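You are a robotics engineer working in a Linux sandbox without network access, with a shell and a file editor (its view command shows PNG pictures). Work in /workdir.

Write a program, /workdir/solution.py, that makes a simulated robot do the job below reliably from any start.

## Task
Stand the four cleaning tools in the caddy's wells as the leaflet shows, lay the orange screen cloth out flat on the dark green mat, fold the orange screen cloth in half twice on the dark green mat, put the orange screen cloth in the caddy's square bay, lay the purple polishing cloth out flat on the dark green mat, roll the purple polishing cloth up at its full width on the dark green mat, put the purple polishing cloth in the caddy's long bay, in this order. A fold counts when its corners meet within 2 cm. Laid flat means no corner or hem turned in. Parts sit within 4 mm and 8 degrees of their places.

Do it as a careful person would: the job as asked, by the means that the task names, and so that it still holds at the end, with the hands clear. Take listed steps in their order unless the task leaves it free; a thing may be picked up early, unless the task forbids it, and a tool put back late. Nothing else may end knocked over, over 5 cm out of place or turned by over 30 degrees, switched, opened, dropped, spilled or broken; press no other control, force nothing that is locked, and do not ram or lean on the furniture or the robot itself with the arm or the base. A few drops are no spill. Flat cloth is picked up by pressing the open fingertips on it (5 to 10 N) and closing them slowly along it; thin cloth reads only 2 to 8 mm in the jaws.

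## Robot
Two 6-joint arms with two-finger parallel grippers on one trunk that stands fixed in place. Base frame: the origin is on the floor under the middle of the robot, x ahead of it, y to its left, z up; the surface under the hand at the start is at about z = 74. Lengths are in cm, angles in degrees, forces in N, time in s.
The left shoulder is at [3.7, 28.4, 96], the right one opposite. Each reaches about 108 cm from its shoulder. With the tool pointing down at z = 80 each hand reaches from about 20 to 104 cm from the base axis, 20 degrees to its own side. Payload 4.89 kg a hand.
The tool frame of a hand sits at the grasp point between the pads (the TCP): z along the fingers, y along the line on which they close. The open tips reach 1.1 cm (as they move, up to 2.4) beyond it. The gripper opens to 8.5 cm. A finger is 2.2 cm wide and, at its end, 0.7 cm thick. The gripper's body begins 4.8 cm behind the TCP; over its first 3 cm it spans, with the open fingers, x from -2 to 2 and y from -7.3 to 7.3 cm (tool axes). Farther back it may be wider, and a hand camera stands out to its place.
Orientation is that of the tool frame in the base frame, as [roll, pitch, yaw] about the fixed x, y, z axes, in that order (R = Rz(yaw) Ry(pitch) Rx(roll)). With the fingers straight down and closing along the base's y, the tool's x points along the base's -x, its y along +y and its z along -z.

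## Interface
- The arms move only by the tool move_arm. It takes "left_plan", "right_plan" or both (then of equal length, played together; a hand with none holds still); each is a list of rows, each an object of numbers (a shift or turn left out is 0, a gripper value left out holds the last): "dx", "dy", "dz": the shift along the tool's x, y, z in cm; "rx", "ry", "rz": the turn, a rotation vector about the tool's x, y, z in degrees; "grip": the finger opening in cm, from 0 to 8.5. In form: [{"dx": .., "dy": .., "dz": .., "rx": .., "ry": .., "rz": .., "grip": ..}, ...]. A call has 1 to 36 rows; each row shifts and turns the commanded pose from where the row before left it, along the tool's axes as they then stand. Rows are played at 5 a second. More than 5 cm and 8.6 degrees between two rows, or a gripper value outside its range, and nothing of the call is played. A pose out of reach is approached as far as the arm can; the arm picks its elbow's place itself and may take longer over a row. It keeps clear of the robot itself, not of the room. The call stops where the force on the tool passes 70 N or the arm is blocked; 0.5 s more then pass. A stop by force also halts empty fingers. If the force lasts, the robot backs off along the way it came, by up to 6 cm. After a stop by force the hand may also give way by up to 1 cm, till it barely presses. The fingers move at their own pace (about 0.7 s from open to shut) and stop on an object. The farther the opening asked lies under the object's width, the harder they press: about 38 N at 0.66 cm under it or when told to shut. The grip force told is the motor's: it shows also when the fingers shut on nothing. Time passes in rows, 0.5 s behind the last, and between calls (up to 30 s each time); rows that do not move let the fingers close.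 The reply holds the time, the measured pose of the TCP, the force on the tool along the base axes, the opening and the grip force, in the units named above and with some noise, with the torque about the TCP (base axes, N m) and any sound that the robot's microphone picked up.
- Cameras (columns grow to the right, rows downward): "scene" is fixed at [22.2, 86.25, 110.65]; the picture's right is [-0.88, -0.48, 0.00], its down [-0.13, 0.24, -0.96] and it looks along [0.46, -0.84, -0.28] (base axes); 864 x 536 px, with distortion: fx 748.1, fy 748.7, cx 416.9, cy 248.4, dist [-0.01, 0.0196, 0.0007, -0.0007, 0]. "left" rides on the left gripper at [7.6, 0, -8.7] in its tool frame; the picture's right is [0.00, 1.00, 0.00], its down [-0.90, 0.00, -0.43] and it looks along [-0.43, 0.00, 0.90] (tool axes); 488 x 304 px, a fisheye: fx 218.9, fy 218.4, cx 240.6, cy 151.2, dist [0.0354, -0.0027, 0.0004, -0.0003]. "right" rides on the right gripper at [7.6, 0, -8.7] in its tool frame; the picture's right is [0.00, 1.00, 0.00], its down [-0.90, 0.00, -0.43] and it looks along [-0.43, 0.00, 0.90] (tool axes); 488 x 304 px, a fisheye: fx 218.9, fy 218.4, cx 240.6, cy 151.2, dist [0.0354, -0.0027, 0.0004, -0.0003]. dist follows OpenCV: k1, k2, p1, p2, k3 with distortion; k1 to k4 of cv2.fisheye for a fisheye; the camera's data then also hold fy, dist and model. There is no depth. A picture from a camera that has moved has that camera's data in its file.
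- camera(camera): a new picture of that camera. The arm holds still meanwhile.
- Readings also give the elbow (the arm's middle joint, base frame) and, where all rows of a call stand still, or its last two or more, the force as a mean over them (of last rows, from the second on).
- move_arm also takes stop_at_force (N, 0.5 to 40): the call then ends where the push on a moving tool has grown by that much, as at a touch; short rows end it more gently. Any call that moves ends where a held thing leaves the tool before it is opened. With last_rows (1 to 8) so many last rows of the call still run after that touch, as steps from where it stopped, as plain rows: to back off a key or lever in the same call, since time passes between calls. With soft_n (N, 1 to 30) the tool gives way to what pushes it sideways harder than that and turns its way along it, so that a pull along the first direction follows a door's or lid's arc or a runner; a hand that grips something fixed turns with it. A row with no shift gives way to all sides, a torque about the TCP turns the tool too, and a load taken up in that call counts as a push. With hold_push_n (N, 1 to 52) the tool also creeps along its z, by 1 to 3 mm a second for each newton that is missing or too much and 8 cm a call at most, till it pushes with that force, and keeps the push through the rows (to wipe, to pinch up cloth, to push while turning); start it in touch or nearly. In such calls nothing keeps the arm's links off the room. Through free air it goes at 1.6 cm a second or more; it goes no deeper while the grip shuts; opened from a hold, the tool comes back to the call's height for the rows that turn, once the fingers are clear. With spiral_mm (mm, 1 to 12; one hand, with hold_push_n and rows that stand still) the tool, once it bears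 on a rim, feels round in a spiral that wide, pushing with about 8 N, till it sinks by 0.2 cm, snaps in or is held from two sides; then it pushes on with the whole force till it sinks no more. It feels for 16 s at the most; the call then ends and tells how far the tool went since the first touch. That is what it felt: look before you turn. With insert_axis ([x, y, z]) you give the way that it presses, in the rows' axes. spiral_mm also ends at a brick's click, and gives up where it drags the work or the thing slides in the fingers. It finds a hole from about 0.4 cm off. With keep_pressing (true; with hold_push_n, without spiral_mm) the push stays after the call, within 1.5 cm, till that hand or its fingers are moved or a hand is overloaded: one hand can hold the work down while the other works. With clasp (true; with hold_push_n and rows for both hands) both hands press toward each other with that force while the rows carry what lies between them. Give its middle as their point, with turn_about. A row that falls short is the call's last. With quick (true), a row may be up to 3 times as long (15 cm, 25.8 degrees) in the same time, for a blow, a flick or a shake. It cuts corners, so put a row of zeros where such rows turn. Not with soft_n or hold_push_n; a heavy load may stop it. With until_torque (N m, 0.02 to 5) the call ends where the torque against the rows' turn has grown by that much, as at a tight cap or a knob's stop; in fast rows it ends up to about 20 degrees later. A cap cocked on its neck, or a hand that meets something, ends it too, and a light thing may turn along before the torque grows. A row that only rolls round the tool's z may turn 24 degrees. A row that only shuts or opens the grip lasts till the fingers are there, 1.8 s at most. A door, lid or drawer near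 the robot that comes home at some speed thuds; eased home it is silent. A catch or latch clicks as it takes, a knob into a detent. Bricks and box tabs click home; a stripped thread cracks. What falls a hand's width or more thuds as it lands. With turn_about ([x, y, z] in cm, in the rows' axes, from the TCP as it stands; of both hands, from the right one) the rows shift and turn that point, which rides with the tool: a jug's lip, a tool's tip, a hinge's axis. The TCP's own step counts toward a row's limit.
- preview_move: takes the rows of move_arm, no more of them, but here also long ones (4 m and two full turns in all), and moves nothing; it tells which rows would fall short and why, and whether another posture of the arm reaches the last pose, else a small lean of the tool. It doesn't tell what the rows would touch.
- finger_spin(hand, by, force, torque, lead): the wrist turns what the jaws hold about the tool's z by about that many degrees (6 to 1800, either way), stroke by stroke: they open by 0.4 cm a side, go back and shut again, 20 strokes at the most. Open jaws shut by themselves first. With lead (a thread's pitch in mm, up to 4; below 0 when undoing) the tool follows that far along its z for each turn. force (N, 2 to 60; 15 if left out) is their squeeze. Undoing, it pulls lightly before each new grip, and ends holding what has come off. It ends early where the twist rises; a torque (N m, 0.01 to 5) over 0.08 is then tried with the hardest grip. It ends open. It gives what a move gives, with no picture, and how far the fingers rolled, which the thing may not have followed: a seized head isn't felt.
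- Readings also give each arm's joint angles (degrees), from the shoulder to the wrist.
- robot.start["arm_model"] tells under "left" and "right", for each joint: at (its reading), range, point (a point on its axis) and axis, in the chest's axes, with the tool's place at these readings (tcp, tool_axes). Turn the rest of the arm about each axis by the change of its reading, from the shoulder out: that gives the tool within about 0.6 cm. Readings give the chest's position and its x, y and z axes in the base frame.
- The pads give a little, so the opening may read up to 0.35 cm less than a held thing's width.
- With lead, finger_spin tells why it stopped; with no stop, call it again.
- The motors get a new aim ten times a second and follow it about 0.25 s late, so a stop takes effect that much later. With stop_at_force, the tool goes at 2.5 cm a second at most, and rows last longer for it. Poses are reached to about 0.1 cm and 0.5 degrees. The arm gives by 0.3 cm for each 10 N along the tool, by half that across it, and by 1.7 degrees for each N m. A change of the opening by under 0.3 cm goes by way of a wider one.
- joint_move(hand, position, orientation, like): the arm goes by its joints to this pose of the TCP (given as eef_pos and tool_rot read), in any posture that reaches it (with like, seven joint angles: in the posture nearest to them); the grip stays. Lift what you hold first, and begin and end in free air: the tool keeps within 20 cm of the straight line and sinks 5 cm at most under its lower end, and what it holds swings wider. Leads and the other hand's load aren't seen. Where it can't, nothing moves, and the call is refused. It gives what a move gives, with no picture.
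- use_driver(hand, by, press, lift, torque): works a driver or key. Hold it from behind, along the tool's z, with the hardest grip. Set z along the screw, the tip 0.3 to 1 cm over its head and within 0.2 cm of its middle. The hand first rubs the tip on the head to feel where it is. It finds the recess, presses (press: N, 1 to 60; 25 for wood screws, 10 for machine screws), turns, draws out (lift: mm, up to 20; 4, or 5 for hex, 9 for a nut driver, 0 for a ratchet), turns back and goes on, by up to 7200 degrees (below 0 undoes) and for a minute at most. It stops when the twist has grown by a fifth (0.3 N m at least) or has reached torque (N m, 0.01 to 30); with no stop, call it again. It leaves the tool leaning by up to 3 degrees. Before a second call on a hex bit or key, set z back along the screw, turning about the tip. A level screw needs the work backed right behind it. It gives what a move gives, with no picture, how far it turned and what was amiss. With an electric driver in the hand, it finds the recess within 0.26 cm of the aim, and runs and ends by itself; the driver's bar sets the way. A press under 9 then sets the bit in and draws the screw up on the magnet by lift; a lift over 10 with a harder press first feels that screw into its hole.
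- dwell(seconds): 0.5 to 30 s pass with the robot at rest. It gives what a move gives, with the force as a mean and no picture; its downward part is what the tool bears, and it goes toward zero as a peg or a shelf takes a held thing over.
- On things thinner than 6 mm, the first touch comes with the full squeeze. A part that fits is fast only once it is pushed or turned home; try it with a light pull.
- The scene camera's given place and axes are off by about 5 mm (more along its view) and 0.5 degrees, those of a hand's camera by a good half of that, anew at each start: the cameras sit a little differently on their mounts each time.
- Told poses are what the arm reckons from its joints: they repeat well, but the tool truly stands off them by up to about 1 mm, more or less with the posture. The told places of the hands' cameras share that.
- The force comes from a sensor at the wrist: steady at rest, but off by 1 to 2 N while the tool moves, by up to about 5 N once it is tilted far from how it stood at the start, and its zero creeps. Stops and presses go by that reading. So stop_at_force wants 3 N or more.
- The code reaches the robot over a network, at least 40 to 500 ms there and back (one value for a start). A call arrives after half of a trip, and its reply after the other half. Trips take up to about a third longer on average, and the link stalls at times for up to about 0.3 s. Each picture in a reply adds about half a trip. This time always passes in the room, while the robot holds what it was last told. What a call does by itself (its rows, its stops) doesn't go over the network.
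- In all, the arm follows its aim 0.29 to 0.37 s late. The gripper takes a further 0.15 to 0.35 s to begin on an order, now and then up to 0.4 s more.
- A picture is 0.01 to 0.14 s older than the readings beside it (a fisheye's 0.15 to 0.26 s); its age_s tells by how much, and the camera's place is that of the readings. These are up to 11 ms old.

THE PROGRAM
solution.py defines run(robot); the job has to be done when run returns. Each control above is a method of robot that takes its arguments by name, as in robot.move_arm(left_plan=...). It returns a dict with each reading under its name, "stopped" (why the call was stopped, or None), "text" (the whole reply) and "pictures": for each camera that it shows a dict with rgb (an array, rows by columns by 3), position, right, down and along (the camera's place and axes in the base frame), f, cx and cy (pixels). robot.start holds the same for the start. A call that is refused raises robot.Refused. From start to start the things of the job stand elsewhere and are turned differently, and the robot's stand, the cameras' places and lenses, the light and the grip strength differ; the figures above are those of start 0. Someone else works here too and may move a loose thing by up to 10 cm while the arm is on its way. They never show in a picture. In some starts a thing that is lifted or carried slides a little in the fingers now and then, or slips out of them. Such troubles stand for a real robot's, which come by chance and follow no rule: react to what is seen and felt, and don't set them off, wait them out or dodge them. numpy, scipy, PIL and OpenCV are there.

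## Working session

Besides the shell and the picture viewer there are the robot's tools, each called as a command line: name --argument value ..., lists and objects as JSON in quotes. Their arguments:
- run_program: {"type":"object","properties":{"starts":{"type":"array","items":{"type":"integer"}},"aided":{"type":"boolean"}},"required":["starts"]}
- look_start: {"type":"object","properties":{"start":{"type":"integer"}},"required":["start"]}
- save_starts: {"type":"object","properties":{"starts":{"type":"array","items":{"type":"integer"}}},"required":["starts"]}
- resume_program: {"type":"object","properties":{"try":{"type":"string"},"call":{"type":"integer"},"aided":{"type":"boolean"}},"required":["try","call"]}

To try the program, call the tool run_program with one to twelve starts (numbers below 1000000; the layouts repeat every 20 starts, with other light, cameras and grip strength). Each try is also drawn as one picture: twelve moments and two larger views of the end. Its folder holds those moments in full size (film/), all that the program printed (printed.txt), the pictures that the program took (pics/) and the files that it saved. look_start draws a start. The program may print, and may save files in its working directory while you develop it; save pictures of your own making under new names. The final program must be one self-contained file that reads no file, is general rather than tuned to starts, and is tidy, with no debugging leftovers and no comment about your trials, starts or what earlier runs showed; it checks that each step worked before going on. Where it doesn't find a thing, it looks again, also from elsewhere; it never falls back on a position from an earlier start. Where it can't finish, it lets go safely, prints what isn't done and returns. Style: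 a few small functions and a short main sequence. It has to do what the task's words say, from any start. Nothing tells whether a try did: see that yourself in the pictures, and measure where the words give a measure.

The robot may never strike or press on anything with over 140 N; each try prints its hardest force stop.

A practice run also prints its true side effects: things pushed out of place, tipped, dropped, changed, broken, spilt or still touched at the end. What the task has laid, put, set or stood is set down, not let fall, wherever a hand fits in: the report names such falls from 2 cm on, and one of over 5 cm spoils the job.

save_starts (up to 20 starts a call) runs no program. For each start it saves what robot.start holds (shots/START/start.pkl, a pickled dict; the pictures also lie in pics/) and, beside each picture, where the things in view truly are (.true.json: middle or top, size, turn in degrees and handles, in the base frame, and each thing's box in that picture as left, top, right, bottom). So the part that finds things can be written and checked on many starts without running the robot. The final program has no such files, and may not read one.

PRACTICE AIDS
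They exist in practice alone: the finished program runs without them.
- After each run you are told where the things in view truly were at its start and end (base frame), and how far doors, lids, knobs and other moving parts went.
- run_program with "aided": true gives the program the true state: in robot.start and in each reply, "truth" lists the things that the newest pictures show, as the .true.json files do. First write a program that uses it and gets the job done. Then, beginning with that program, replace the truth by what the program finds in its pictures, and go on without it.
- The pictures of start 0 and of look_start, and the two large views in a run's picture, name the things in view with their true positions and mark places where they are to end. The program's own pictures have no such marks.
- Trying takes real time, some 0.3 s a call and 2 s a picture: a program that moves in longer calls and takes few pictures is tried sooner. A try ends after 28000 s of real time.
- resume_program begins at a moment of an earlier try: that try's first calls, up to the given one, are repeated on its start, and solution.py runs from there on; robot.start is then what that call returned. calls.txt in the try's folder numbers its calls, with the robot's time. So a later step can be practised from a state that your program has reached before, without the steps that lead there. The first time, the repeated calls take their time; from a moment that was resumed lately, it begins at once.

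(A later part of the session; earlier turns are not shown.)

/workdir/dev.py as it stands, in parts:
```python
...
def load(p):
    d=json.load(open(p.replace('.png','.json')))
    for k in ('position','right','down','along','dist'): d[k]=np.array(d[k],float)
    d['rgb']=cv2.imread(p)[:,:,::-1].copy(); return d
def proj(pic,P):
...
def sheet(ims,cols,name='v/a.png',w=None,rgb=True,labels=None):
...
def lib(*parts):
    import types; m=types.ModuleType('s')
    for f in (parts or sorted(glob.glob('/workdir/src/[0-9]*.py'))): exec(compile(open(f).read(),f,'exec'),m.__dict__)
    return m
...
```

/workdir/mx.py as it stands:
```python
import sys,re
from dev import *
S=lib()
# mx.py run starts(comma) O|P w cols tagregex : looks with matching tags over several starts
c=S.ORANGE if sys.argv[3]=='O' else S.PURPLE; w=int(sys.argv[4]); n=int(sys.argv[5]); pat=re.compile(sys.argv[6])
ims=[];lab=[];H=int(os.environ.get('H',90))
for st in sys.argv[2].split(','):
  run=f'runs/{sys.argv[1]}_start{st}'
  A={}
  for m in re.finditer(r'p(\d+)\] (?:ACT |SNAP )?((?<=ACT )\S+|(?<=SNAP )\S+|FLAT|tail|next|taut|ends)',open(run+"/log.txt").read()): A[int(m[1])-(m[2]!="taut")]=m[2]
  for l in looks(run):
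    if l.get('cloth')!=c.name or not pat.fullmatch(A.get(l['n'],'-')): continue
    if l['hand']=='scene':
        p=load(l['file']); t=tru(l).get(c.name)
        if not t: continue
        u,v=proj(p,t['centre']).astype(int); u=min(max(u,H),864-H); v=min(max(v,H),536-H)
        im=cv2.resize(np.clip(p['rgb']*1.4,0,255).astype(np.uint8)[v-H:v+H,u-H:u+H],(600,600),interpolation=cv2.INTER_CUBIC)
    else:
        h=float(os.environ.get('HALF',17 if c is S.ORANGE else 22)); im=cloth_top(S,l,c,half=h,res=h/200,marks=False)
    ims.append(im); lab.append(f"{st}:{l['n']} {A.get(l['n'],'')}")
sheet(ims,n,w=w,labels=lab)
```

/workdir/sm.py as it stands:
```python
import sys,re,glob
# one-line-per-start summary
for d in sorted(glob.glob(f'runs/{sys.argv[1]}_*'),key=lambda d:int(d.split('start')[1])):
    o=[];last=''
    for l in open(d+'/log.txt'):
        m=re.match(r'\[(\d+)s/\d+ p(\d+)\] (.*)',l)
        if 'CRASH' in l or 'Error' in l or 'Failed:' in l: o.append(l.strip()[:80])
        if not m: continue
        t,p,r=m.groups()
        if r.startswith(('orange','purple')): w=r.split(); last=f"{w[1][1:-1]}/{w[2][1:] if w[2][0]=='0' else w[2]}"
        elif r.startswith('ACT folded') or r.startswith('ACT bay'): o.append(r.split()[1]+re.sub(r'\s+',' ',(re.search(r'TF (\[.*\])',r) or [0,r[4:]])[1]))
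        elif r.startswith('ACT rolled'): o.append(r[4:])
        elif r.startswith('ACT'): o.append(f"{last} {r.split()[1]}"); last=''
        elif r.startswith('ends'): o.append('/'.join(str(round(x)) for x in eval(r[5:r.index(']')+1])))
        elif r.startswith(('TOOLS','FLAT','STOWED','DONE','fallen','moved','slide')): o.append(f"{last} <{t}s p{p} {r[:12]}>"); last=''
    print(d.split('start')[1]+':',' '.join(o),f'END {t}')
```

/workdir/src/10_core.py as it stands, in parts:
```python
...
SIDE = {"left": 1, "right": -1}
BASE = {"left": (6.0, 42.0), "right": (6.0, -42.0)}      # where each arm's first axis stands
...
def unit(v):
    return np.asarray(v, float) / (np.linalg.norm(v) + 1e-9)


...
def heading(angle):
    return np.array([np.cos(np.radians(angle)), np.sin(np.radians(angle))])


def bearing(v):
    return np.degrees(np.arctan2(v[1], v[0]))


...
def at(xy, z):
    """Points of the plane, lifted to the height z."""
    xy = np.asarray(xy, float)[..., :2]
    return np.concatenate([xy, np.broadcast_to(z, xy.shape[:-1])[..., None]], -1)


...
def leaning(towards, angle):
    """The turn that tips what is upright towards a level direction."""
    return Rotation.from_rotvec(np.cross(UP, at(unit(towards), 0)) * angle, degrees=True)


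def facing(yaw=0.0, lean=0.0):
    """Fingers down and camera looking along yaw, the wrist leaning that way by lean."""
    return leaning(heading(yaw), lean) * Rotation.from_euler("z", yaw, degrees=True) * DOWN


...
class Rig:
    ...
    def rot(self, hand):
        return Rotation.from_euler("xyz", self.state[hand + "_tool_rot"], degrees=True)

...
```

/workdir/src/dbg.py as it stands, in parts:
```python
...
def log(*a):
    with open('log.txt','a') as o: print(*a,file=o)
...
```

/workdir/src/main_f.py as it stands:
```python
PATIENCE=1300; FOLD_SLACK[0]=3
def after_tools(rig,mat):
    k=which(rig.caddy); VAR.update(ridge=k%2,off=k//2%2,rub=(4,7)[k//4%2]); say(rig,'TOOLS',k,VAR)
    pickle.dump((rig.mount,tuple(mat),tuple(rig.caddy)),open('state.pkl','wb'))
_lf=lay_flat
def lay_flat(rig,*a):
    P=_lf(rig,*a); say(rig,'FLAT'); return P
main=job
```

```bash
cd /workdir; sed -n 25,110p old/src030/70_fold.py; cat old/src030/main_f.py; python3 sm.py 030 | sed 's/.*FLAT> \(folded.*\)/\1/' | cut -c1-260
```

```text
def withdraw(rig, hands, opening, mat):
    """Opens the fingers as they rise, and draws them back out of the cloth."""
    if max(fingertip(rig, h)[2] for h in hands) > TABLE + 5:
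        return put_down(rig, hands, mat)
    rig.move({h: [Pose(rig.pos(h) + UP * opening * 0.35, grip=opening), Pose(), Pose(),
                  Pose(rig.pos(h) + UP * opening * 0.5 + rig.rot(h).apply([0, 0, -3.5]))] for h in hands}, speed=6)
    lift_off(rig, hands, 8)


def fold_over(rig, side, target, shares, mat):
    """Takes a side of the cloth at some shares of its length, lays it on the opposite side and smooths it down."""
    def grips_on(edge, shift):
        yaw = wrap(bearing(edge[1] - edge[0]) + 45, 180) - 45
        return {h: Grip(edge[0] + share * (edge[1] - edge[0]) + shift, yaw) for h, share in shares.items()}

    out, hem, way = outward(side), VAR['hem'], dist(side.mean(0), target.mean(0))
    goals = grips_on(target[::-1], out * (hem - 0.3))
    if pinch(rig, grips_on(side, out * (0.8 - hem) / 2), hem + 0.8, out):
        peek(rig, ORANGE, 'pinch', shares)  #DEV
        starts = {h: fingertip(rig, h)[:2] for h in shares}
        arc = ((0, 1.5), (0.15, 0.2 * way), (0.4, 0.33 * way), (0.6, 0.33 * way), (0.95, 0.16 * way), (1, 1.0))
        if carry(rig, [{h: Grip(at(starts[h] + (g.place - starts[h]) * s, TABLE + height), g.yaw, -out * VAR['tilt'] * s)
                        for h, g in goals.items()} for s, height in arc], speed=8):
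            peek(rig, ORANGE, 'low', shares)  #DEV
            if VAR['tilt']:
                withdraw(rig, shares, 3, mat)
            else:
                slide_fingers(rig, shares, -out, hem + 2, 3)
                lift_off(rig, shares, 5)
            peek(rig, ORANGE, 'set', shares)  #DEV
            iron(rig, grips_on(target[::-1], 0), -out)
            snap(rig, ORANGE, 'ironed')  #DEV
            shares = {h: 0.05 + 0.9 * (s > 0.6) + 0.05 * (len(shares) == 1) for h, s in shares.items()}  #DEV
            iron(rig, grips_on(target[::-1], 0), -out)  #DEV
            snap(rig, ORANGE, 'ironed2')  #DEV
    put_down(rig, HANDS, mat)


def fold_twice(rig, points, mat):
    """Folds the flat cloth's far half onto the near, then the right half onto the left. Gives the outline, or None."""
    first, second = VAR['along']
    for size, held, shares in (((HALF, 2 * HALF), 0, {"left": 1 - first, "right": first}), ((HALF, HALF), 3, {"left": second})):
        sides = sides_of(np.array([sharp_corner(points, corner) for corner in box_of(points)]))
        fold_over(rig, sides[held], sides[held - 2], shares, mat)
        points = find_cloth(rig, ORANGE, mat, middle_of(points))
        say(rig, 'ACT', 'folded', extent(box_of(points)), gaps(points, box_of(points)), tfold(rig))  #DEV
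        if not folded_to(points, size, FOLD_SLACK[0]):
            return None
    return points


def swing(rig, grips, shift, tilt, rest, peak=0.35):
    """Carries what the hands have pinched over the cloth, tipping the wrists that way. Tells whether it is still held."""
    starts, length = {h: fingertip(rig, h)[:2] for h in grips}, np.linalg.norm(shift)
    return carry(rig, [{h: Grip(at(starts[h] + shift * s, TABLE + rest + peak * length * max(np.sin(np.pi * s), 0) ** 0.7), g.yaw,
                                np.multiply(g.lean, 1 - s) + unit(shift) * tilt * s) for h, g in grips.items()}
                       for s in (0.05, 0.15, 0.3, 0.5, 0.7, 0.85, 0.95, 1)], speed=10)


def roll_ends(rig, rear, out):
    """Looks down with both hands. Gives their grips on the roll's far side, and the cloth's length from there."""
    rig.move({h: tips_at(h, at(g.place - out * 5, TABLE + 13), g.yaw)._replace(grip=8) for h, g in rear.items()})
    grips, lengths = dict(rear), []
    for hand, grip in rear.items():
        view = rig.look(hand)
        seen = within(Frame(grip.place, bearing(out)), view.patch(largest(view.colour(*PURPLE.colour))))
        along = seen[abs(seen[:, 1]) < 2.5, 0]
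        near, far = np.percentile(along, [0.5, 99.5]) if len(along) else (0, 0)
        grips[hand] = grip._replace(place=grip.place + out * far)
        lengths.append(far - near)
    say(rig, 'ends', np.array(lengths), np.array([g.place[0] for g in grips.values()]))  #DEV
    return grips, max(lengths)


def roll_up(rig, points, mat):
    """Turns the far hem in, then turns the roll over and over towards the robot. Gives its outline, or None."""
    box = box_of(points)
    out, rolled = outward(box[:2]), 0.0
    rear = pair_of_grips(*box[:2].mean(0) + np.outer([7.1, -7.1], turned(out, 90)))
    for _ in range(11):
        inset, opening = VAR['roll'][:2] if rolled > 2 else (2.1, 3.8)
        grips = {h: Grip(g.place - out * inset, g.yaw, out * min(rolled / 14, 1) * VAR['roll'][2]) for h, g in rear.items()}
        if pinch(rig, grips, opening):
            if rolled > 15:
                rig.move({h: Pose(rig.pos(h) + at(out * 2, 0.4)) for h in HANDS}, speed=6)
            shift = np.interp(np.mean([rig.width(h) for h in HANDS]), [0.3, 0.6], VAR['roll'][3:]) if rolled > 2 else 4.2
def guarded(f):
    try: f()
    except Exception:
        import traceback; log('CRASH',traceback.format_exc())
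def fake_caddy(c,bay,yaw): return Frame(c-turned(bay.middle,yaw),yaw)
def main(robot):
    rig=Rig(robot); FOLD_SLACK[0]=4; END=820
    mat,views=survey(rig)
    travel(rig, {"left": resting("left", mat)})
    caddy = find_caddy(rig, mat.centre + [3, -47]); k=which(caddy)
    VAR.update(dict(zip(('along','hem','tilt'),[((.2,.5),2.6,0),((.2,.5),2.6,48),((.07,.3),2.2,48),((.12,.38),3.6,48)][k%4])),loose=2,rub=(2,4)[k//2%2],
               roll=[(1.6,4.4,8,7.5,5),(1.1,3.5,8,7.2,5.8)][k//3%2]); say(rig,k,VAR)
    caddy=stand_tools(rig,mat,caddy,views); say(rig,'TOOLS done')
    pickle.dump((rig.mount,tuple(mat),tuple(caddy)),open('state.pkl','wb'))
    def dump(P):
        park(rig,'left',mat); pinch(rig,{'right':Grip(P.mean(0),0)},7)
        travel(rig,{'right':reachable('right',at(placed(caddy,SQUARE_BAY.middle),TABLE+8),facing())},TABLE+34); let_go(rig,'right',8.5)
    def corners(): return np.array(rig.truth[ORANGE.name]['own_corners'])
    def orange():
        LIMIT[0]=END; near=mat.centre+[-7,33]; P=None
        while P is None:
            P=lay_flat(rig,ORANGE,mat,near); say(rig,'FLAT',area(P)/np.prod(ORANGE.size)); near=mat.centre
            if rig.state['clock']>END+25 or area(P)<0.93*np.prod(ORANGE.size): return
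            P=fold_twice(rig,P,mat)
        park(rig,'left',mat)
        order=['XYS','YDX','SXE','EYS','XEY','DYS'][k%6]
        for i,v in enumerate(order):
            K=corners(); last=i==2 or rig.state['clock']>END+40 or (i and dist(K[:,None],K).max()>5)
            VAR.update(stow=v,loose=int(np.argmin(dist(box_of(P),K.mean(0)[:2]))))
            say(rig,'STOWED',v,stow_packet(rig,P,caddy if last else fake_caddy(work_place(ORANGE,mat),SQUARE_BAY,0),mat),tfold(rig))
            if last: break
            P=spot_cloth(rig.look('right'),ORANGE,mat)[0]
    def purple():
        LIMIT[0]=END-50
        P=lay_flat(rig,PURPLE,mat,mat.centre+[16,32]); say(rig,'FLAT',area(P)/np.prod(PURPLE.size))
        if area(P)<0.9*np.prod(PURPLE.size) or np.ptp(P[:,0])<30 or rig.state['clock']>END-20: return
        P=roll_up(rig,P,mat)
        if P is None: P=find_cloth(rig,PURPLE,mat,mat.centre)
        park(rig,'left',mat)
        if extent(box_of(P))[0]>11: return dump(P)
        for i,(a,g) in enumerate([[(0,2.6),(0,1.8),(6,0)],[(0,2.1),(9.5,0),(6,0)]][k//3%2]):
            last=i==2 or rig.state['clock']>END+40; VAR.update(ahead=a,gentle=g)
            say(rig,'STOWED',a,g,stow_roll(rig,P,caddy if last else fake_caddy(work_place(ORANGE,mat),LONG_BAY,0),mat))
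            if last: break
            P=spot_cloth(rig.look('right'),PURPLE,mat)[0]
    for f in ((purple,orange) if k%3==0 else (orange,purple)):
        if rig.state['clock']<END-150: guarded(f)
8:  <303s p48 slide -0.6 0>  <307s p49 slide -0.6 0>  <323s p51 TOOLS done> 18.4/.22 open 14.8/.41 open 19.5/.21 open 19.5/.22 open 15.9/.38 open 13.3/.36 <870s p73 FLAT 0.36> END 870
9:  <200s p35 TOOLS done> 22.9/.27 open 15.2/.55 lay 11.8/.63 lay 2.6/.91 lay 2.1/.9 lay 2.7/.93 drag 2.8/.93 unfurl 2.6/.92 unfurl 5.3/.87 drag 1.1/1.02 unfurl 1.1/1.0 unfurl 2.3/.96 lay 1.9/.94 drag 2.3/.94 unfurl 3.3/.91 unfurl 3.8/.9 drag 3.4/.92 unfurl 2.
10:  <200s p35 TOOLS done> 21.4/.25 open 15.6/.58 lay 3.1/.88 drag 2.7/.89 unfurl 2.0/.92 unfurl 3.7/.92 drag 0.7/.99 <406s p45 FLAT 0.99> folded[ 1.4 4.7 24.2 25.2 26.2 27.2] folded[ 2.9 4.3 5.2 19. 21.5 23.6] 16.6/.39 open 16.3/.55 lay 1.4/.96 drag 1.1/1.01 
11:  <175s p35 TOOLS done> 23.4/.2 open 15.6/.57 lay 2.9/.9 drag 0.8/1.01 <365s p44 FLAT 1.01> folded[ 0.4 1.2 25.7 25.7 26. 26. ] folded[0.2 0.3 0.5 1.6 1.7 1.9] bay[2.3 3.1 4.2 4.4 4.6 4.9]  <521s p72 STOWED D Tru> bay[1. 2.5 3.5 3.5 3.6 5.7]  <560s p79 STOW
12:  <64s p15 slide 0.6 0.>  <197s p35 TOOLS done> 21.9/.31 open 16.5/.36 open 19.8/.36 open 15.1/.42 open 15.6/.56 lay 16.1/.57 lay 6.1/.69 lay 6.1/.75 <773s p58 FLAT 0.75> END 773
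13:  <200s p32 slide -0.6 0>  <236s p39 fallen air b>  <267s p41 fallen air b>  <341s p49 TOOLS done> 18.9/.2 open 18.6/.3 open 18.4/.3 open 15.7/.52 lay 9.4/.67 lay 2.5/.9 drag 2.7/.9 unfurl 2.3/.92 unfurl 3.3/.89 <820s p71 FLAT 0.89> END 820
14:  <184s p35 TOOLS done> 18.4/.2 open 17.6/.48 lay 10.2/.61 lay 3.8/.79 lay 1.4/.95 drag 1.3/1.01 unfurl 0.9/1.01 unfurl 0.5/1.01 centre 0.5/1.01 <561s p53 FLAT 1.01> folded[ 0.5 0.8 25.8 26.1 26.3 26.6] folded[ 0.6 2. 2.6 14.3 14.8 16.3] 17.6/.36 open 14.9/
15:  <199s p35 TOOLS done> 21.2/.22 open 19.7/.29 open 12.3/.57 lay 12.2/.57 lay 3.0/.91 drag 2.0/.95 unfurl 2.0/.97 unfurl 0.6/1.0 centre 0.7/1.02 <629s p54 FLAT 1.02> 32/30 25/26 21/22 15/16 10/10 7/7 rolled 6.96 25.61 bay[ 3.5 7. 7.5 12.2 16.4 18.5]  <856s 
16:  <240s p35 TOOLS done> 23.0/.19 open 16.8/.52 lay 2.1/.94 drag 2.1/.95 unfurl 1.6/.96 unfurl 1.9/.93 drag 1.2/.98 unfurl 1.4/.96 unfurl 1.9/.95 lay 1.8/.96 drag 2.0/.97 unfurl 1.7/.95 unfurl 0.9/1.0 unfurl 0.5/1.01 centre 0.5/1.03 <771s p60 FLAT 1.03> fold
17:  <200s p35 TOOLS done> 19.1/.28 open 12.1/.32 open 15.8/.42 lay 3.2/.86 lay 3.7/.82 lay 3.9/.79 lay 2.3/.88 drag 2.7/.88 unfurl 2.9/.9 unfurl 2.6/.89 drag 2.5/.9 unfurl 1.9/.92 unfurl 4.6/.86 <834s p60 FLAT 0.86> END 834
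18:  <178s p36 TOOLS done> 20.1/.29 open 12.6/.53 lay 8.0/.76 lay 1.5/.98 drag 1.4/1.0 unfurl 1.3/.99 unfurl 1.3/.99 unfurl 1.2/.99 unfurl 24.9/.15 open 19.3/.34 open 17.7/.43 <792s p65 FLAT 0.43> END 792
19:  <232s p35 TOOLS done> 17.8/.32 open 13.7/.38 open 16.9/.37 open 16.0/.37 open 17.5/.5 <868s p56 FLAT 0.5> END 868
```

```bash
cd /workdir; f(){ grep -v "TXT" runs/035_start$1/log.txt | sed 's/\/[0-9]* p/ p/; s/, /,/g; s/; the commanded pose is now the measured one//' | awk -v a=$2 -v b=$3 '{ if (match($0,/^\[[0-9]+s/)) t=substr($0,2,RLENGTH-2)+0; if (t>=a && t<=b) print }' | cut -c1-200; }; f 3 330 420; echo; f 6 1050 1130; echo; f 11 560 900; echo; grep -h "STOP\|SHORT" runs/035_start{1,2,3,4,5,6,7,8,9,10,11}/log.txt | sed 's/[-0-9.]\+/#/g; s/  */ /g' | cut -c1-150 | sort | uniq -c | sort -rn | head -20
```

```text
[349s p44] orange [13.1] 0.55 0 T [21.1 23.2 22.5 13.1] top 2.6 open 0.54
[349s p44] ACT lay
   SHORT 353.9 [(array([64.92545655,10.22619525,78.294665  ]),array([63.57, 6.84,95.  ])),(array([46.25565883,-1.45362736,77.93869979]),array([42.84,-5.64,92.99]))]
   SHORT 355.4 [(array([63.57, 6.84,97.  ]),array([63.63, 6.85,96.01])),(array([ 30.74061983,-17.58173352, 94.99      ]),array([ 37.13,-11.37, 94.04]))]
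   SHORT 356.4 [(array([63.57, 6.84,97.  ]),array([63.62, 6.85,96.32])),(array([ 30.74061983,-17.58173352, 94.99      ]),array([ 37.13,-11.36, 94.03]))]
   SHORT 358.3 [(array([64.92545655,10.22619525,78.294665  ]),array([64.5 , 9.09,93.12])),(array([46.25565883,-1.45362736,77.93869979]),array([41.75,-6.59,92.52]))]
   SHORT 360.4 [(array([64.5 , 9.09,95.12]),array([64.42, 9.07,94.11])),(array([ 31.09284195,-17.14580326, 94.52      ]),array([ 37.09,-11.2 , 93.45]))]
   SHORT 361.4 [(array([64.5 , 9.09,95.12]),array([64.52, 9.11,94.49])),(array([ 31.09284195,-17.14580326, 94.52      ]),array([ 37.1 ,-11.18, 93.44]))]
   SHORT 363.6 [(array([64.92545655,10.22619525,78.294665  ]),array([64.74, 9.82,92.43])),(array([46.25565883,-1.45362736,77.93869979]),array([40.92,-7.3 ,92.44]))]
   SHORT 365.0 [(array([64.74, 9.82,94.43]),array([64.74, 9.83,93.61])),(array([ 30.98927213,-17.16816315, 94.44      ]),array([ 37.01,-11.24, 93.24]))]
   SHORT 366.1 [(array([64.74, 9.82,94.43]),array([64.74, 9.82,93.91])),(array([ 30.98927213,-17.16816315, 94.44      ]),array([ 37.01,-11.24, 93.24]))]
   SHORT 368.4 [(array([ 51.8076384 ,-45.05716979,104.        ]),array([ 37.18,-11.83, 96.2 ]))]
[374s p45] orange [13.2] 0.55 0 T [21.1 23.2 22.5 13.1] top 2.6 open 0.54
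[374s p45] ACT open
   STOP 385.6 stopped in row 12 (left hand): the held thing left the tool
[388s p45] pinched [0.33] [0.22]
[393s p46] ACT hang 34.34 true [-0.56,19.64,20.84,28.44]
[406s p47] tail 28.65 T [14.9 17.2 13.2 18.4] top 4.3 open 0.44

[1058s p88] pinched [0.27] [0.21]
[1065s p88] taut 32.85 37.23 [(-1.6,0.21),(0.1,0.27)]
[1082s p90] purple [12.9] 0.56 0 T [34.6 23.  33.8 22.7] top 2.7 open 0.57
[1082s p90] ACT lay
   SHORT 1089.3 [(array([61.86948013,15.78434516,78.33216863]),array([61.96,15.73,91.45])),(array([46.26612284, 4.74858941,77.8643608 ]),array([46.29, 3.43,91.31]))]
   SHORT 1091.7 [(array([61.96,15.73,93.45]),array([61.97,15.74,93.06])),(array([ 29.70212499,-15.2740745 , 93.31      ]),array([35.03,-9.15,92.71]))]
   SHORT 1092.7 [(array([61.96,15.73,93.45]),array([61.96,15.75,93.17])),(array([ 29.70212499,-15.2740745 , 93.31      ]),array([35.04,-9.15,92.71]))]
   SHORT 1095.0 [(array([61.86948013,15.78434516,78.33216863]),array([61.91,15.77,91.93])),(array([46.26612284, 4.74858941,77.8643608 ]),array([40.81,-2.46,91.82]))]
   SHORT 1097.4 [(array([61.91,15.77,93.93]),array([61.89,15.81,93.02])),(array([ 28.91584819,-15.97033503, 93.82      ]),array([34.96,-9.17,92.85]))]
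   SHORT 1098.4 [(array([61.91,15.77,93.93]),array([61.91,15.79,93.32])),(array([ 28.91584819,-15.97033503, 93.82      ]),array([34.97,-9.17,92.85]))]
   SHORT 1100.5 [(array([61.86948013,15.78434516,78.33216863]),array([61.9 ,15.77,92.38])),(array([46.26612284, 4.74858941,77.8643608 ]),array([39.31,-4.11,92.15]))]
   SHORT 1102.6 [(array([61.9 ,15.77,94.38]),array([61.91,15.8 ,93.37])),(array([ 28.74588894,-16.12663669, 94.15      ]),array([34.97,-8.97,93.  ]))]
   SHORT 1103.7 [(array([61.9 ,15.77,94.38]),array([61.9 ,15.79,93.68])),(array([ 28.74588894,-16.12663669, 94.15      ]),array([34.97,-8.96,93.  ]))]
   SHORT 1105.5 [(array([ 46.77789353,-40.08050723,104.        ]),array([35.29,-9.88,96.22]))]
[1112s p91] purple [11.0] 0.56 0 T [34.6 23.  33.8 22.7] top 2.7 open 0.57
[1112s p91] ACT lay
   SHORT 1116.0 [(array([61.85993949,15.75335373,78.33205575]),array([60.36,10.49,98.06])),(array([46.25684514, 4.70837204,77.86460938]),array([42.1 ,-1.11,93.03]))]
   SHORT 1117.8 [(array([ 60.36, 10.49,100.06]),array([60.3 ,10.46,99.39])),(array([ 29.52515713,-15.3533608 , 95.03      ]),array([35.04,-9.22,94.15]))]
   SHORT 1118.8 [(array([ 60.36, 10.49,100.06]),array([60.3 ,10.48,99.61])),(array([ 29.52515713,-15.3533608 , 95.03      ]),array([35.04,-9.22,94.15]))]
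   SHORT 1121.2 [(array([61.85993949,15.75335373,78.33205575]),array([61.11,13.07,95.63])),(array([46.25684514, 4.70837204,77.86460938]),array([39.42,-3.93,93.03]))]
   SHORT 1123.3 [(array([61.11,13.07,97.63]),array([61.11,13.08,96.55])),(array([ 28.86448626,-15.95418935, 95.03      ]),array([34.88,-9.12,93.88]))]
   SHORT 1124.3 [(array([61.11,13.07,97.63]),array([61.11,13.09,96.88])),(array([ 28.86448626,-15.95418935, 95.03      ]),array([34.88,-9.12,93.88]))]
   SHORT 1126.6 [(array([61.85993949,15.75335373,78.33205575]),array([61.49,14.43,94.16])),(array([46.25684514, 4.70837204,77.86460938]),array([38.5 ,-4.91,93.02]))]
   SHORT 1128.0 [(array([61.49,14.43,96.16]),array([61.51,14.42,95.18])),(array([ 28.6144657 ,-16.19167592, 95.02      ]),array([34.89,-9.03,93.73]))]
   SHORT 1129.1 [(array([61.49,14.43,96.16]),array([61.5 ,14.42,95.43])),(array([ 28.6144657 ,-16.19167592, 95.02      ]),array([34.89,-9.03,93.72]))]
   SHORT 1131.0 [(array([ 46.77789353,-40.08050723,104.        ]),array([35.05,-9.58,96.14]))]

[560s p58] taut 35.61 37.63 [(-0.6,0.2),(-0.2,0.13)]
[577s p60] purple [15.4] 0.56 0 T [32.  19.7 34.9 19.5] top 2.8 open 0.56
[577s p60] ACT open
   STOP 586.9 stopped in row 12 (left hand): the held thing left the tool
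[590s p60] pinched [0.2] [0.15]
[594s p61] ACT hang 33.9 true [-0.75,13.05,31.05,36.15]
[603s p62] tail 38.37 T [32.4  9.4 31.  10.4] top 5.0 open 0.46
[618s p62] pinched [0.0] [0.21]
[628s p62] pinched [0.2] [0.22]
[634s p62] taut 35.93 39.63 [(-1.3,0.2),(0.9,0.17)]
[652s p64] purple [14.8] 0.56 0 T [31.  20.4 34.8 17.2] top 2.9 open 0.55
[652s p64] ACT open
[664s p64] pinched [0.2] [0.02]
[668s p65] ACT hang 39.99 true [-0.78,12.12,28.62,33.62]
[678s p66] tail 37.43 T [34.1  7.3 26.5 14. ] top 5.9 open 0.41
[688s p66] pinched [0.0] [0.22]
[700s p66] pinched [0.2] [0.22]
[707s p66] taut 35.08 39.75 [(-1.4,0.2),(0.7,0.2)]
[724s p68] purple [12.8] 0.55 0 T [32.5 19.3 33.3 19.4] top 2.5 open 0.54
[724s p68] ACT open
[739s p68] pinched [0.49] [0.22]
[743s p69] ACT hang 39.99 true [0.29,13.39,32.39,35.49]
[753s p70] tail 37.44 T [33.2  8.  30.3 11. ] top 4.0 open 0.4
[764s p70] pinched [0.0] [0.19]
[779s p70] pinched [0.23] [0.22]
[785s p70] taut 35.1 36.99 [(-0.9,0.17),(0.2,0.23)]
[804s p72] purple [14.5] 0.53 0 T [31.4 17.6 34.2 18.3] top 2.7 open 0.53
[804s p72] ACT lay
   STOP 813.6 stopped in row 12 (left hand): the held thing left the tool
[816s p72] pinched [0.23,0.17] [0.28,0.27]
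[822s p72] taut 17.16 18.3 [(-2.0,0.23),(1.9,0.17)]
   STOP 837.1 stopped in row 4 (right hand): the held thing left the tool
   SHORT 837.1 [(array([60.45,11.36,87.81]),array([60.6 ,11.41,78.43])),(array([60.52,-6.35,88.07]),array([60.63,-6.45,78.59]))]
[849s p75] purple [10.6] 0.62 0 T [34.3  5.  32.7 16.8] top 2.1 open 0.61
[849s p75] ACT lay
[860s p75] pinched [0.23,0.2] [0.17,0.32]
[865s p75] taut 15.97 16.43 [(-1.5,0.23),(1.4,0.2)]
[887s p77] purple [10.0] 0.65 0 T [34.6  4.9 33.8 16.6] top 1.7 open 0.64
[887s p77] ACT lay

     20  STOP # stopped in row # (left hand): the held thing left the tool; the commanded pose is now the measured one
     16  SHORT # [(array([#, #, #]), array([#, #, #])), (array([ #, #, # ]), array([ #, #, #]))]
     10  STOP # stopped in row # (right hand): the held thing left the tool; the commanded pose is now the measured one
      6  SHORT # [(array([#, #, #]), array([#, #, #])), (array([ #, #, # ]), array([#, #, #]))]
      5  SHORT # [(array([#, #, #]), array([# , #, #])), (array([ #, #, # ]), array([ #, #, #]))]
      4  SHORT # [(array([#, #, #]), array([#, #, #])), (array([# , #, #]), array([#, #, #]))]
      4  SHORT # [(array([ #, #, # ]), array([#, #, #]))]
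      4  SHORT # [(array([ # , #, # ]), array([ #, #, #]))]
      3  SHORT # [(array([#, #, # ]), array([#, #, #])), (array([ #, #, # ]), array([ #, #, #]))]
      3  SHORT # [(array([#, # , #]), array([#, #, #])), (array([#, #, #]), array([#, #, #]))]
      3  SHORT # [(array([# , #, # ]), array([#, #, #])), (array([#, #, #]), array([#, #, #]))]
      2  STOP # stopped in row # (right hand): it sank and bears again, or is held from two sides; the commanded pose is now the measured one
      2  SHORT # [(array([#, #, #]), array([#, #, #])), (array([#, #, #]), array([#, #, #]))]
      2  SHORT # [(array([#, #, #]), array([#, #, #])), (array([#, #, #]), array([# , #, #]))]
      2  SHORT # [(array([#, #, #]), array([#, #, #])), (array([#, #, # ]), array([#, #, #]))]
      2  SHORT # [(array([#, #, #]), array([#, #, #])), (array([ #, #, # ]), array([ #, # , #]))]
      2  SHORT # [(array([#, #, #]), array([#, #, #])), (array([ #, # , # ]), array([#, #, #]))]
      2  SHORT # [(array([#, #, #]), array([#, #, #])), (array([ #, # , # ]), array([ #, #, #]))]
      2  SHORT # [(array([#, #, #]), array([#, #, # ])), (array([ #, #, # ]), array([ #, #, #]))]
      2  SHORT # [(array([#, #, # ]), array([# , #, #])), (array([#, #, #]), array([#, #, #]))]
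```

```bash
cd /workdir; for s in 1 2 3 4 5 6 7 8 9 10 11; do echo -n "$s: "; grep -h "ACT hang\|] tail" runs/035_start$s/log.txt | sed 's/.*ACT hang \([0-9]*\)\S* true .* \([0-9]*\)\.[0-9]*\]/\1:\2/; s/.*tail \([0-9]*\).*/t\1;/' | tr '\n' ' '; echo; done; python3 mx.py 035 11 P 200 8 'open|lay|drag|unroll|pat|FLAT'; cp v/a.png v/b.png; python3 mx.py 035 1,9 O 160 10 'drag|unroll|pat|FLAT|lay'
```

```text
1: 32:25 t26; 34:32 t33; 29:29 t25; 34:30 t31; 34:32 t30; 18:12 t13; 34:29 t31; 
2: 34:29 t31; 30:31 t30; 20:18 t20; 28:31 t29; 31:26 t28; 32:31 t27; 29:25 t24; 26:21 t21; 34:32 t31; 
3: 30:27 t28; 34:31 t31; 34:28 t28; 32:27 t28; 34:28 t28; 33:29 t31; 21:21 t23; 34:33 t32; 32:36 t35; 
4: 34:28 t29; 34:30 t31; 29:28 t25; 34:32 t34; 28:27 t27; 26:30 t28; 30:31 t29; 
5: 31:30 t29; 34:32 t30; 26:33 t29; 38:30 t37; 33:31 t29; 39:37 t34; 
6: 30:26 t28; 34:30 t31; 27:23 t22; 31:26 t27; 34:34 t29; 30:25 t27; 39:37 t35; 
7: 30:30 t28; 25:22 t27; 34:27 t28; 30:26 t24; 34:30 t33; 36:38 t33; 38:32 t33; 30:33 t31; 20:19 t24; 39:39 t36; 
8: 34:30 t31; 32:28 t29; 31:33 t32; 25:21 t22; 33:33 t30; 18:14 t13; 34:29 t31; 36:34 t35; 
9: 34:31 t33; 28:27 t24; 28:30 t29; 21:21 t16; 27:32 t30; 
10: 34:27 t29; 32:31 t29; 39:37 t35; 
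11: 28:26 t24; 34:29 t31; 37:34 t29; 36:31 t38; 33:36 t38; 39:33 t37; 39:35 t37; 39:35 t36; 
```

View /workdir/v/b.png

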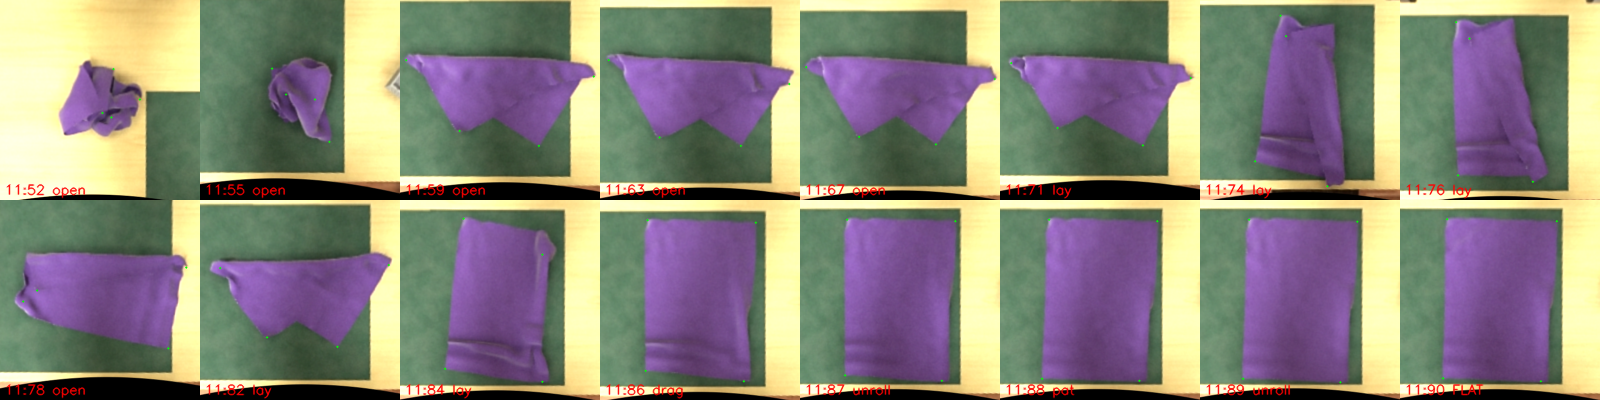

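View /workdir/v/a.png

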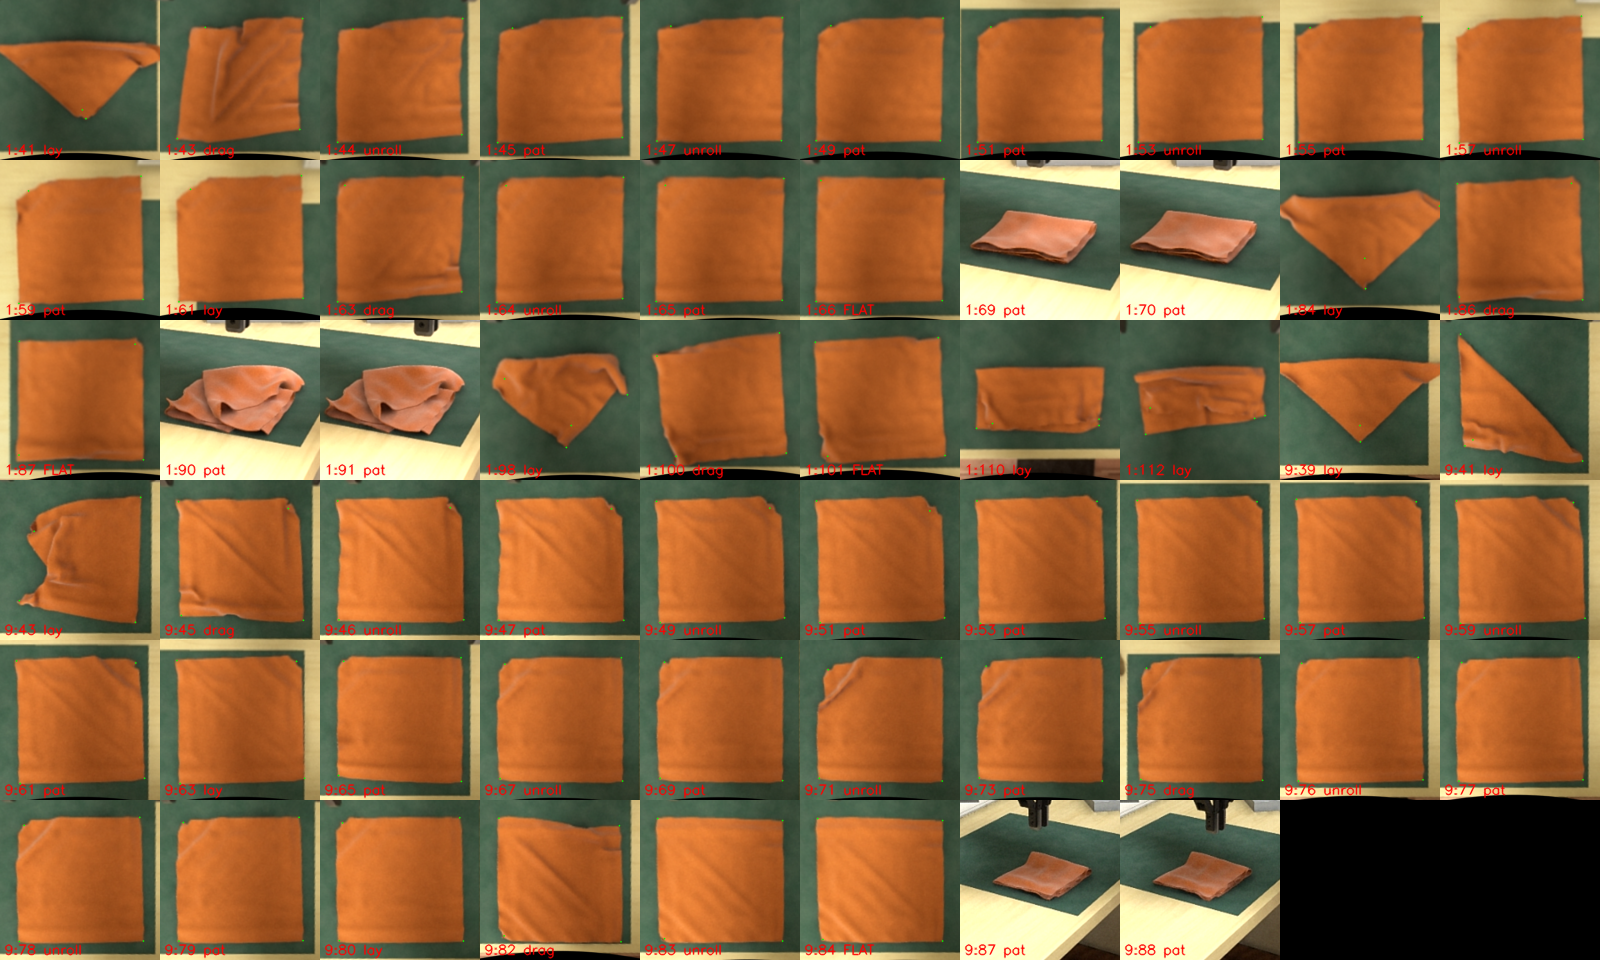

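```bash
cd /workdir; cat > lg.sh <<'E'
grep -v "TXT" runs/$1_start$2/log.txt | sed 's/\/[0-9]* p/ p/; s/, /,/g; s/; the commanded pose is now the measured one//' | awk -v a=$3 -v b=$4 '{ if (match($0,/^\[[0-9]+s/)) t=substr($0,2,RLENGTH-2)+0; if (t>=a && t<=b) print }' | cut -c1-170
E
sh lg.sh 035 5 895 990; H=75 python3 al.py 035_start5,035_start8,035_start7 180 8 'Sflip'
```

```text
[895s p75] purple [0.4] 1.01 0 T [34.7 23.9 34.8 24.3] top 1.8 open 1.0
[895s p75] FLAT
[906s p75] pinched [0.0,0.24] [0.17,0.06]
[911s p76] SNAP flip [[95.0,7.1,74.3],[93.1,-14.8,76.6],[59.6,-17.1,74.1],[60.2,7.0,75.8]] 76.6 [2.48,2.56]
[914s p78] ends [35.52,33.53] [94.66,92.88]
[935s p78] pinched [0.0,0.35] [0.16,0.08]
[940s p79] SNAP flip [[96.9,6.5,74.3],[94.1,-14.4,76.6],[61.2,-16.9,74.1],[62.0,7.3,75.8]] 76.8 [2.48,2.56]
[943s p81] ends [35.53,32.88] [96.51,93.86]
   STOP 954.1 stopped in row 14 (right hand): the held thing left the tool
[961s p81] pinched [0.0,0.35] [0.25,0.06]
[967s p82] SNAP flip [[98.5,6.1,74.3],[94.2,-13.5,76.6],[62.6,-16.7,74.1],[63.8,7.5,75.8]] 77.1 [2.48,2.48]
[970s p84] ends [35.32,31.8] [97.94,94.22]
[988s p84] pinched [0.0,0.32] [0.26,0.11]
```

View /workdir/v/a.png

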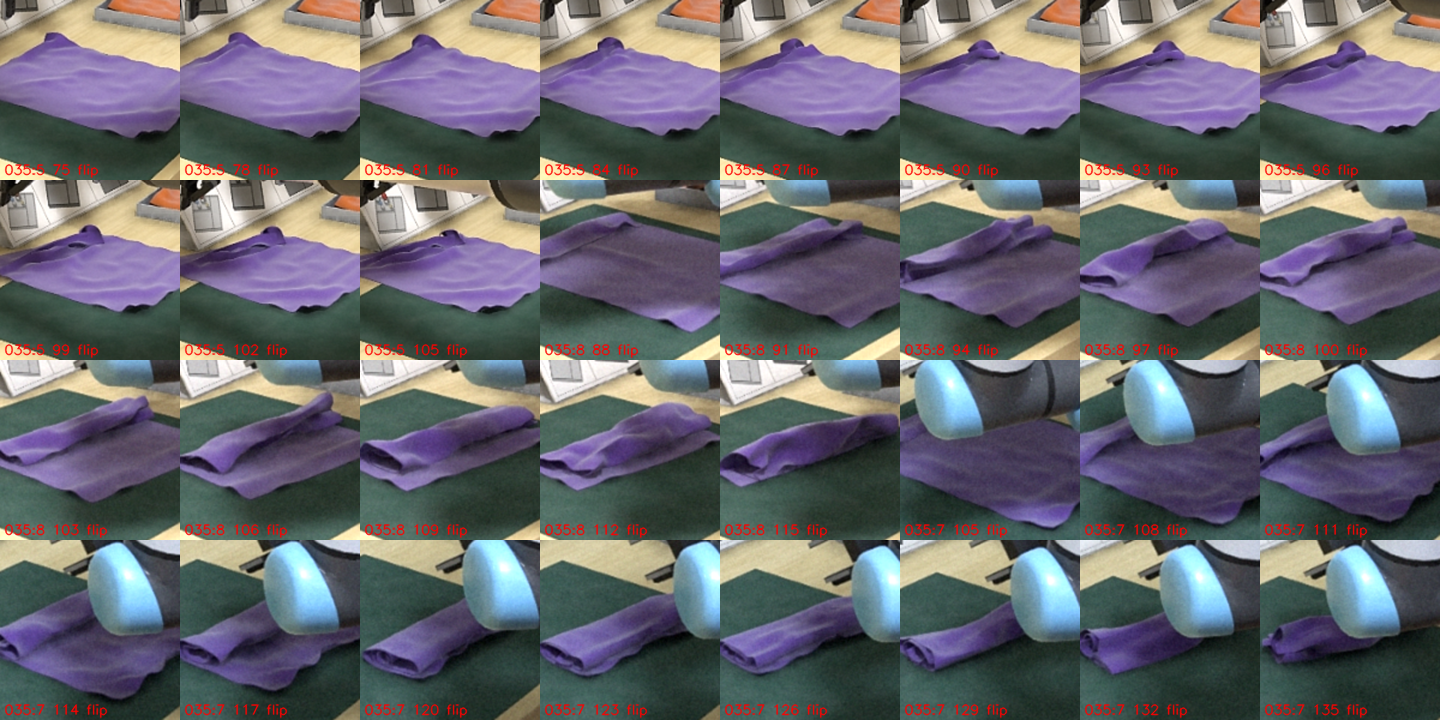

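```bash
cd /workdir; cat > t5.py <<'E'
from dev import *
S=lib()
def joints(hand,pos,rot):
    axes=rot.as_matrix(); B=S.at(S.BASE[hand],96); w=pos-24.2*axes[:,2]-B
    az=S.bearing(w)+S.SIDE[hand]*np.degrees(np.arcsin(12.3/np.hypot(*w[:2]))); ac=S.at(S.heading(az+90),0); link=S.unit(np.cross(axes[:,2],ac))
    return w+B,w+B-10*link,w+B-10*link-ac*(w@ac)
print(joints('right',np.array([67.1,-45.7,90.8]),S.facing(-70,45)))
print(joints('right',np.array([81.2,-53.2,113.3]),S.leaning([.8,-.6],20)*S.facing(0)))
print(joints('right',np.array([84.8,-58.6,90]),S.facing(0)))
ims=[]
for s in range(12):
    p=load(f'runs/035_start{s}/pics/000_scene.png'); m=np.array(pickle.load(open(f'runs/035_start{s}/state.pkl','rb'))[1][0]) if s else np.array([64.8,2])
    im=np.clip(p['rgb']*1.3,0,255).astype(np.uint8)
    for y in (-70,-80,-90):
        a,b=proj(p,[[m[0]-21.5,m[1]+y,74],[m[0]+50,m[1]+y,74]]).astype(int); cv2.circle(im,tuple(a.tolist()),2,(255,0,0),-1); cv2.circle(im,tuple(b.tolist()),2,(0,0,255),-1)
    if s in (0,6,11,3): ims.append(im)
sheet(ims,2,w=800)
E
python3 t5.py
```

```text
(array([ 72.95, -61.78, 107.91]), array([ 65.72, -58.16, 113.79]), array([ 60.21, -69.15, 113.79]))
(array([ 87.82, -58.17, 136.04]), array([ 78.93, -54.99, 139.32]), array([ 74.79, -66.57, 139.32]))
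(array([ 84.8, -58.6, 114.2]), array([ 75.44, -55.07, 114.2 ]), array([ 71.1 , -66.58, 114.2 ]))
```

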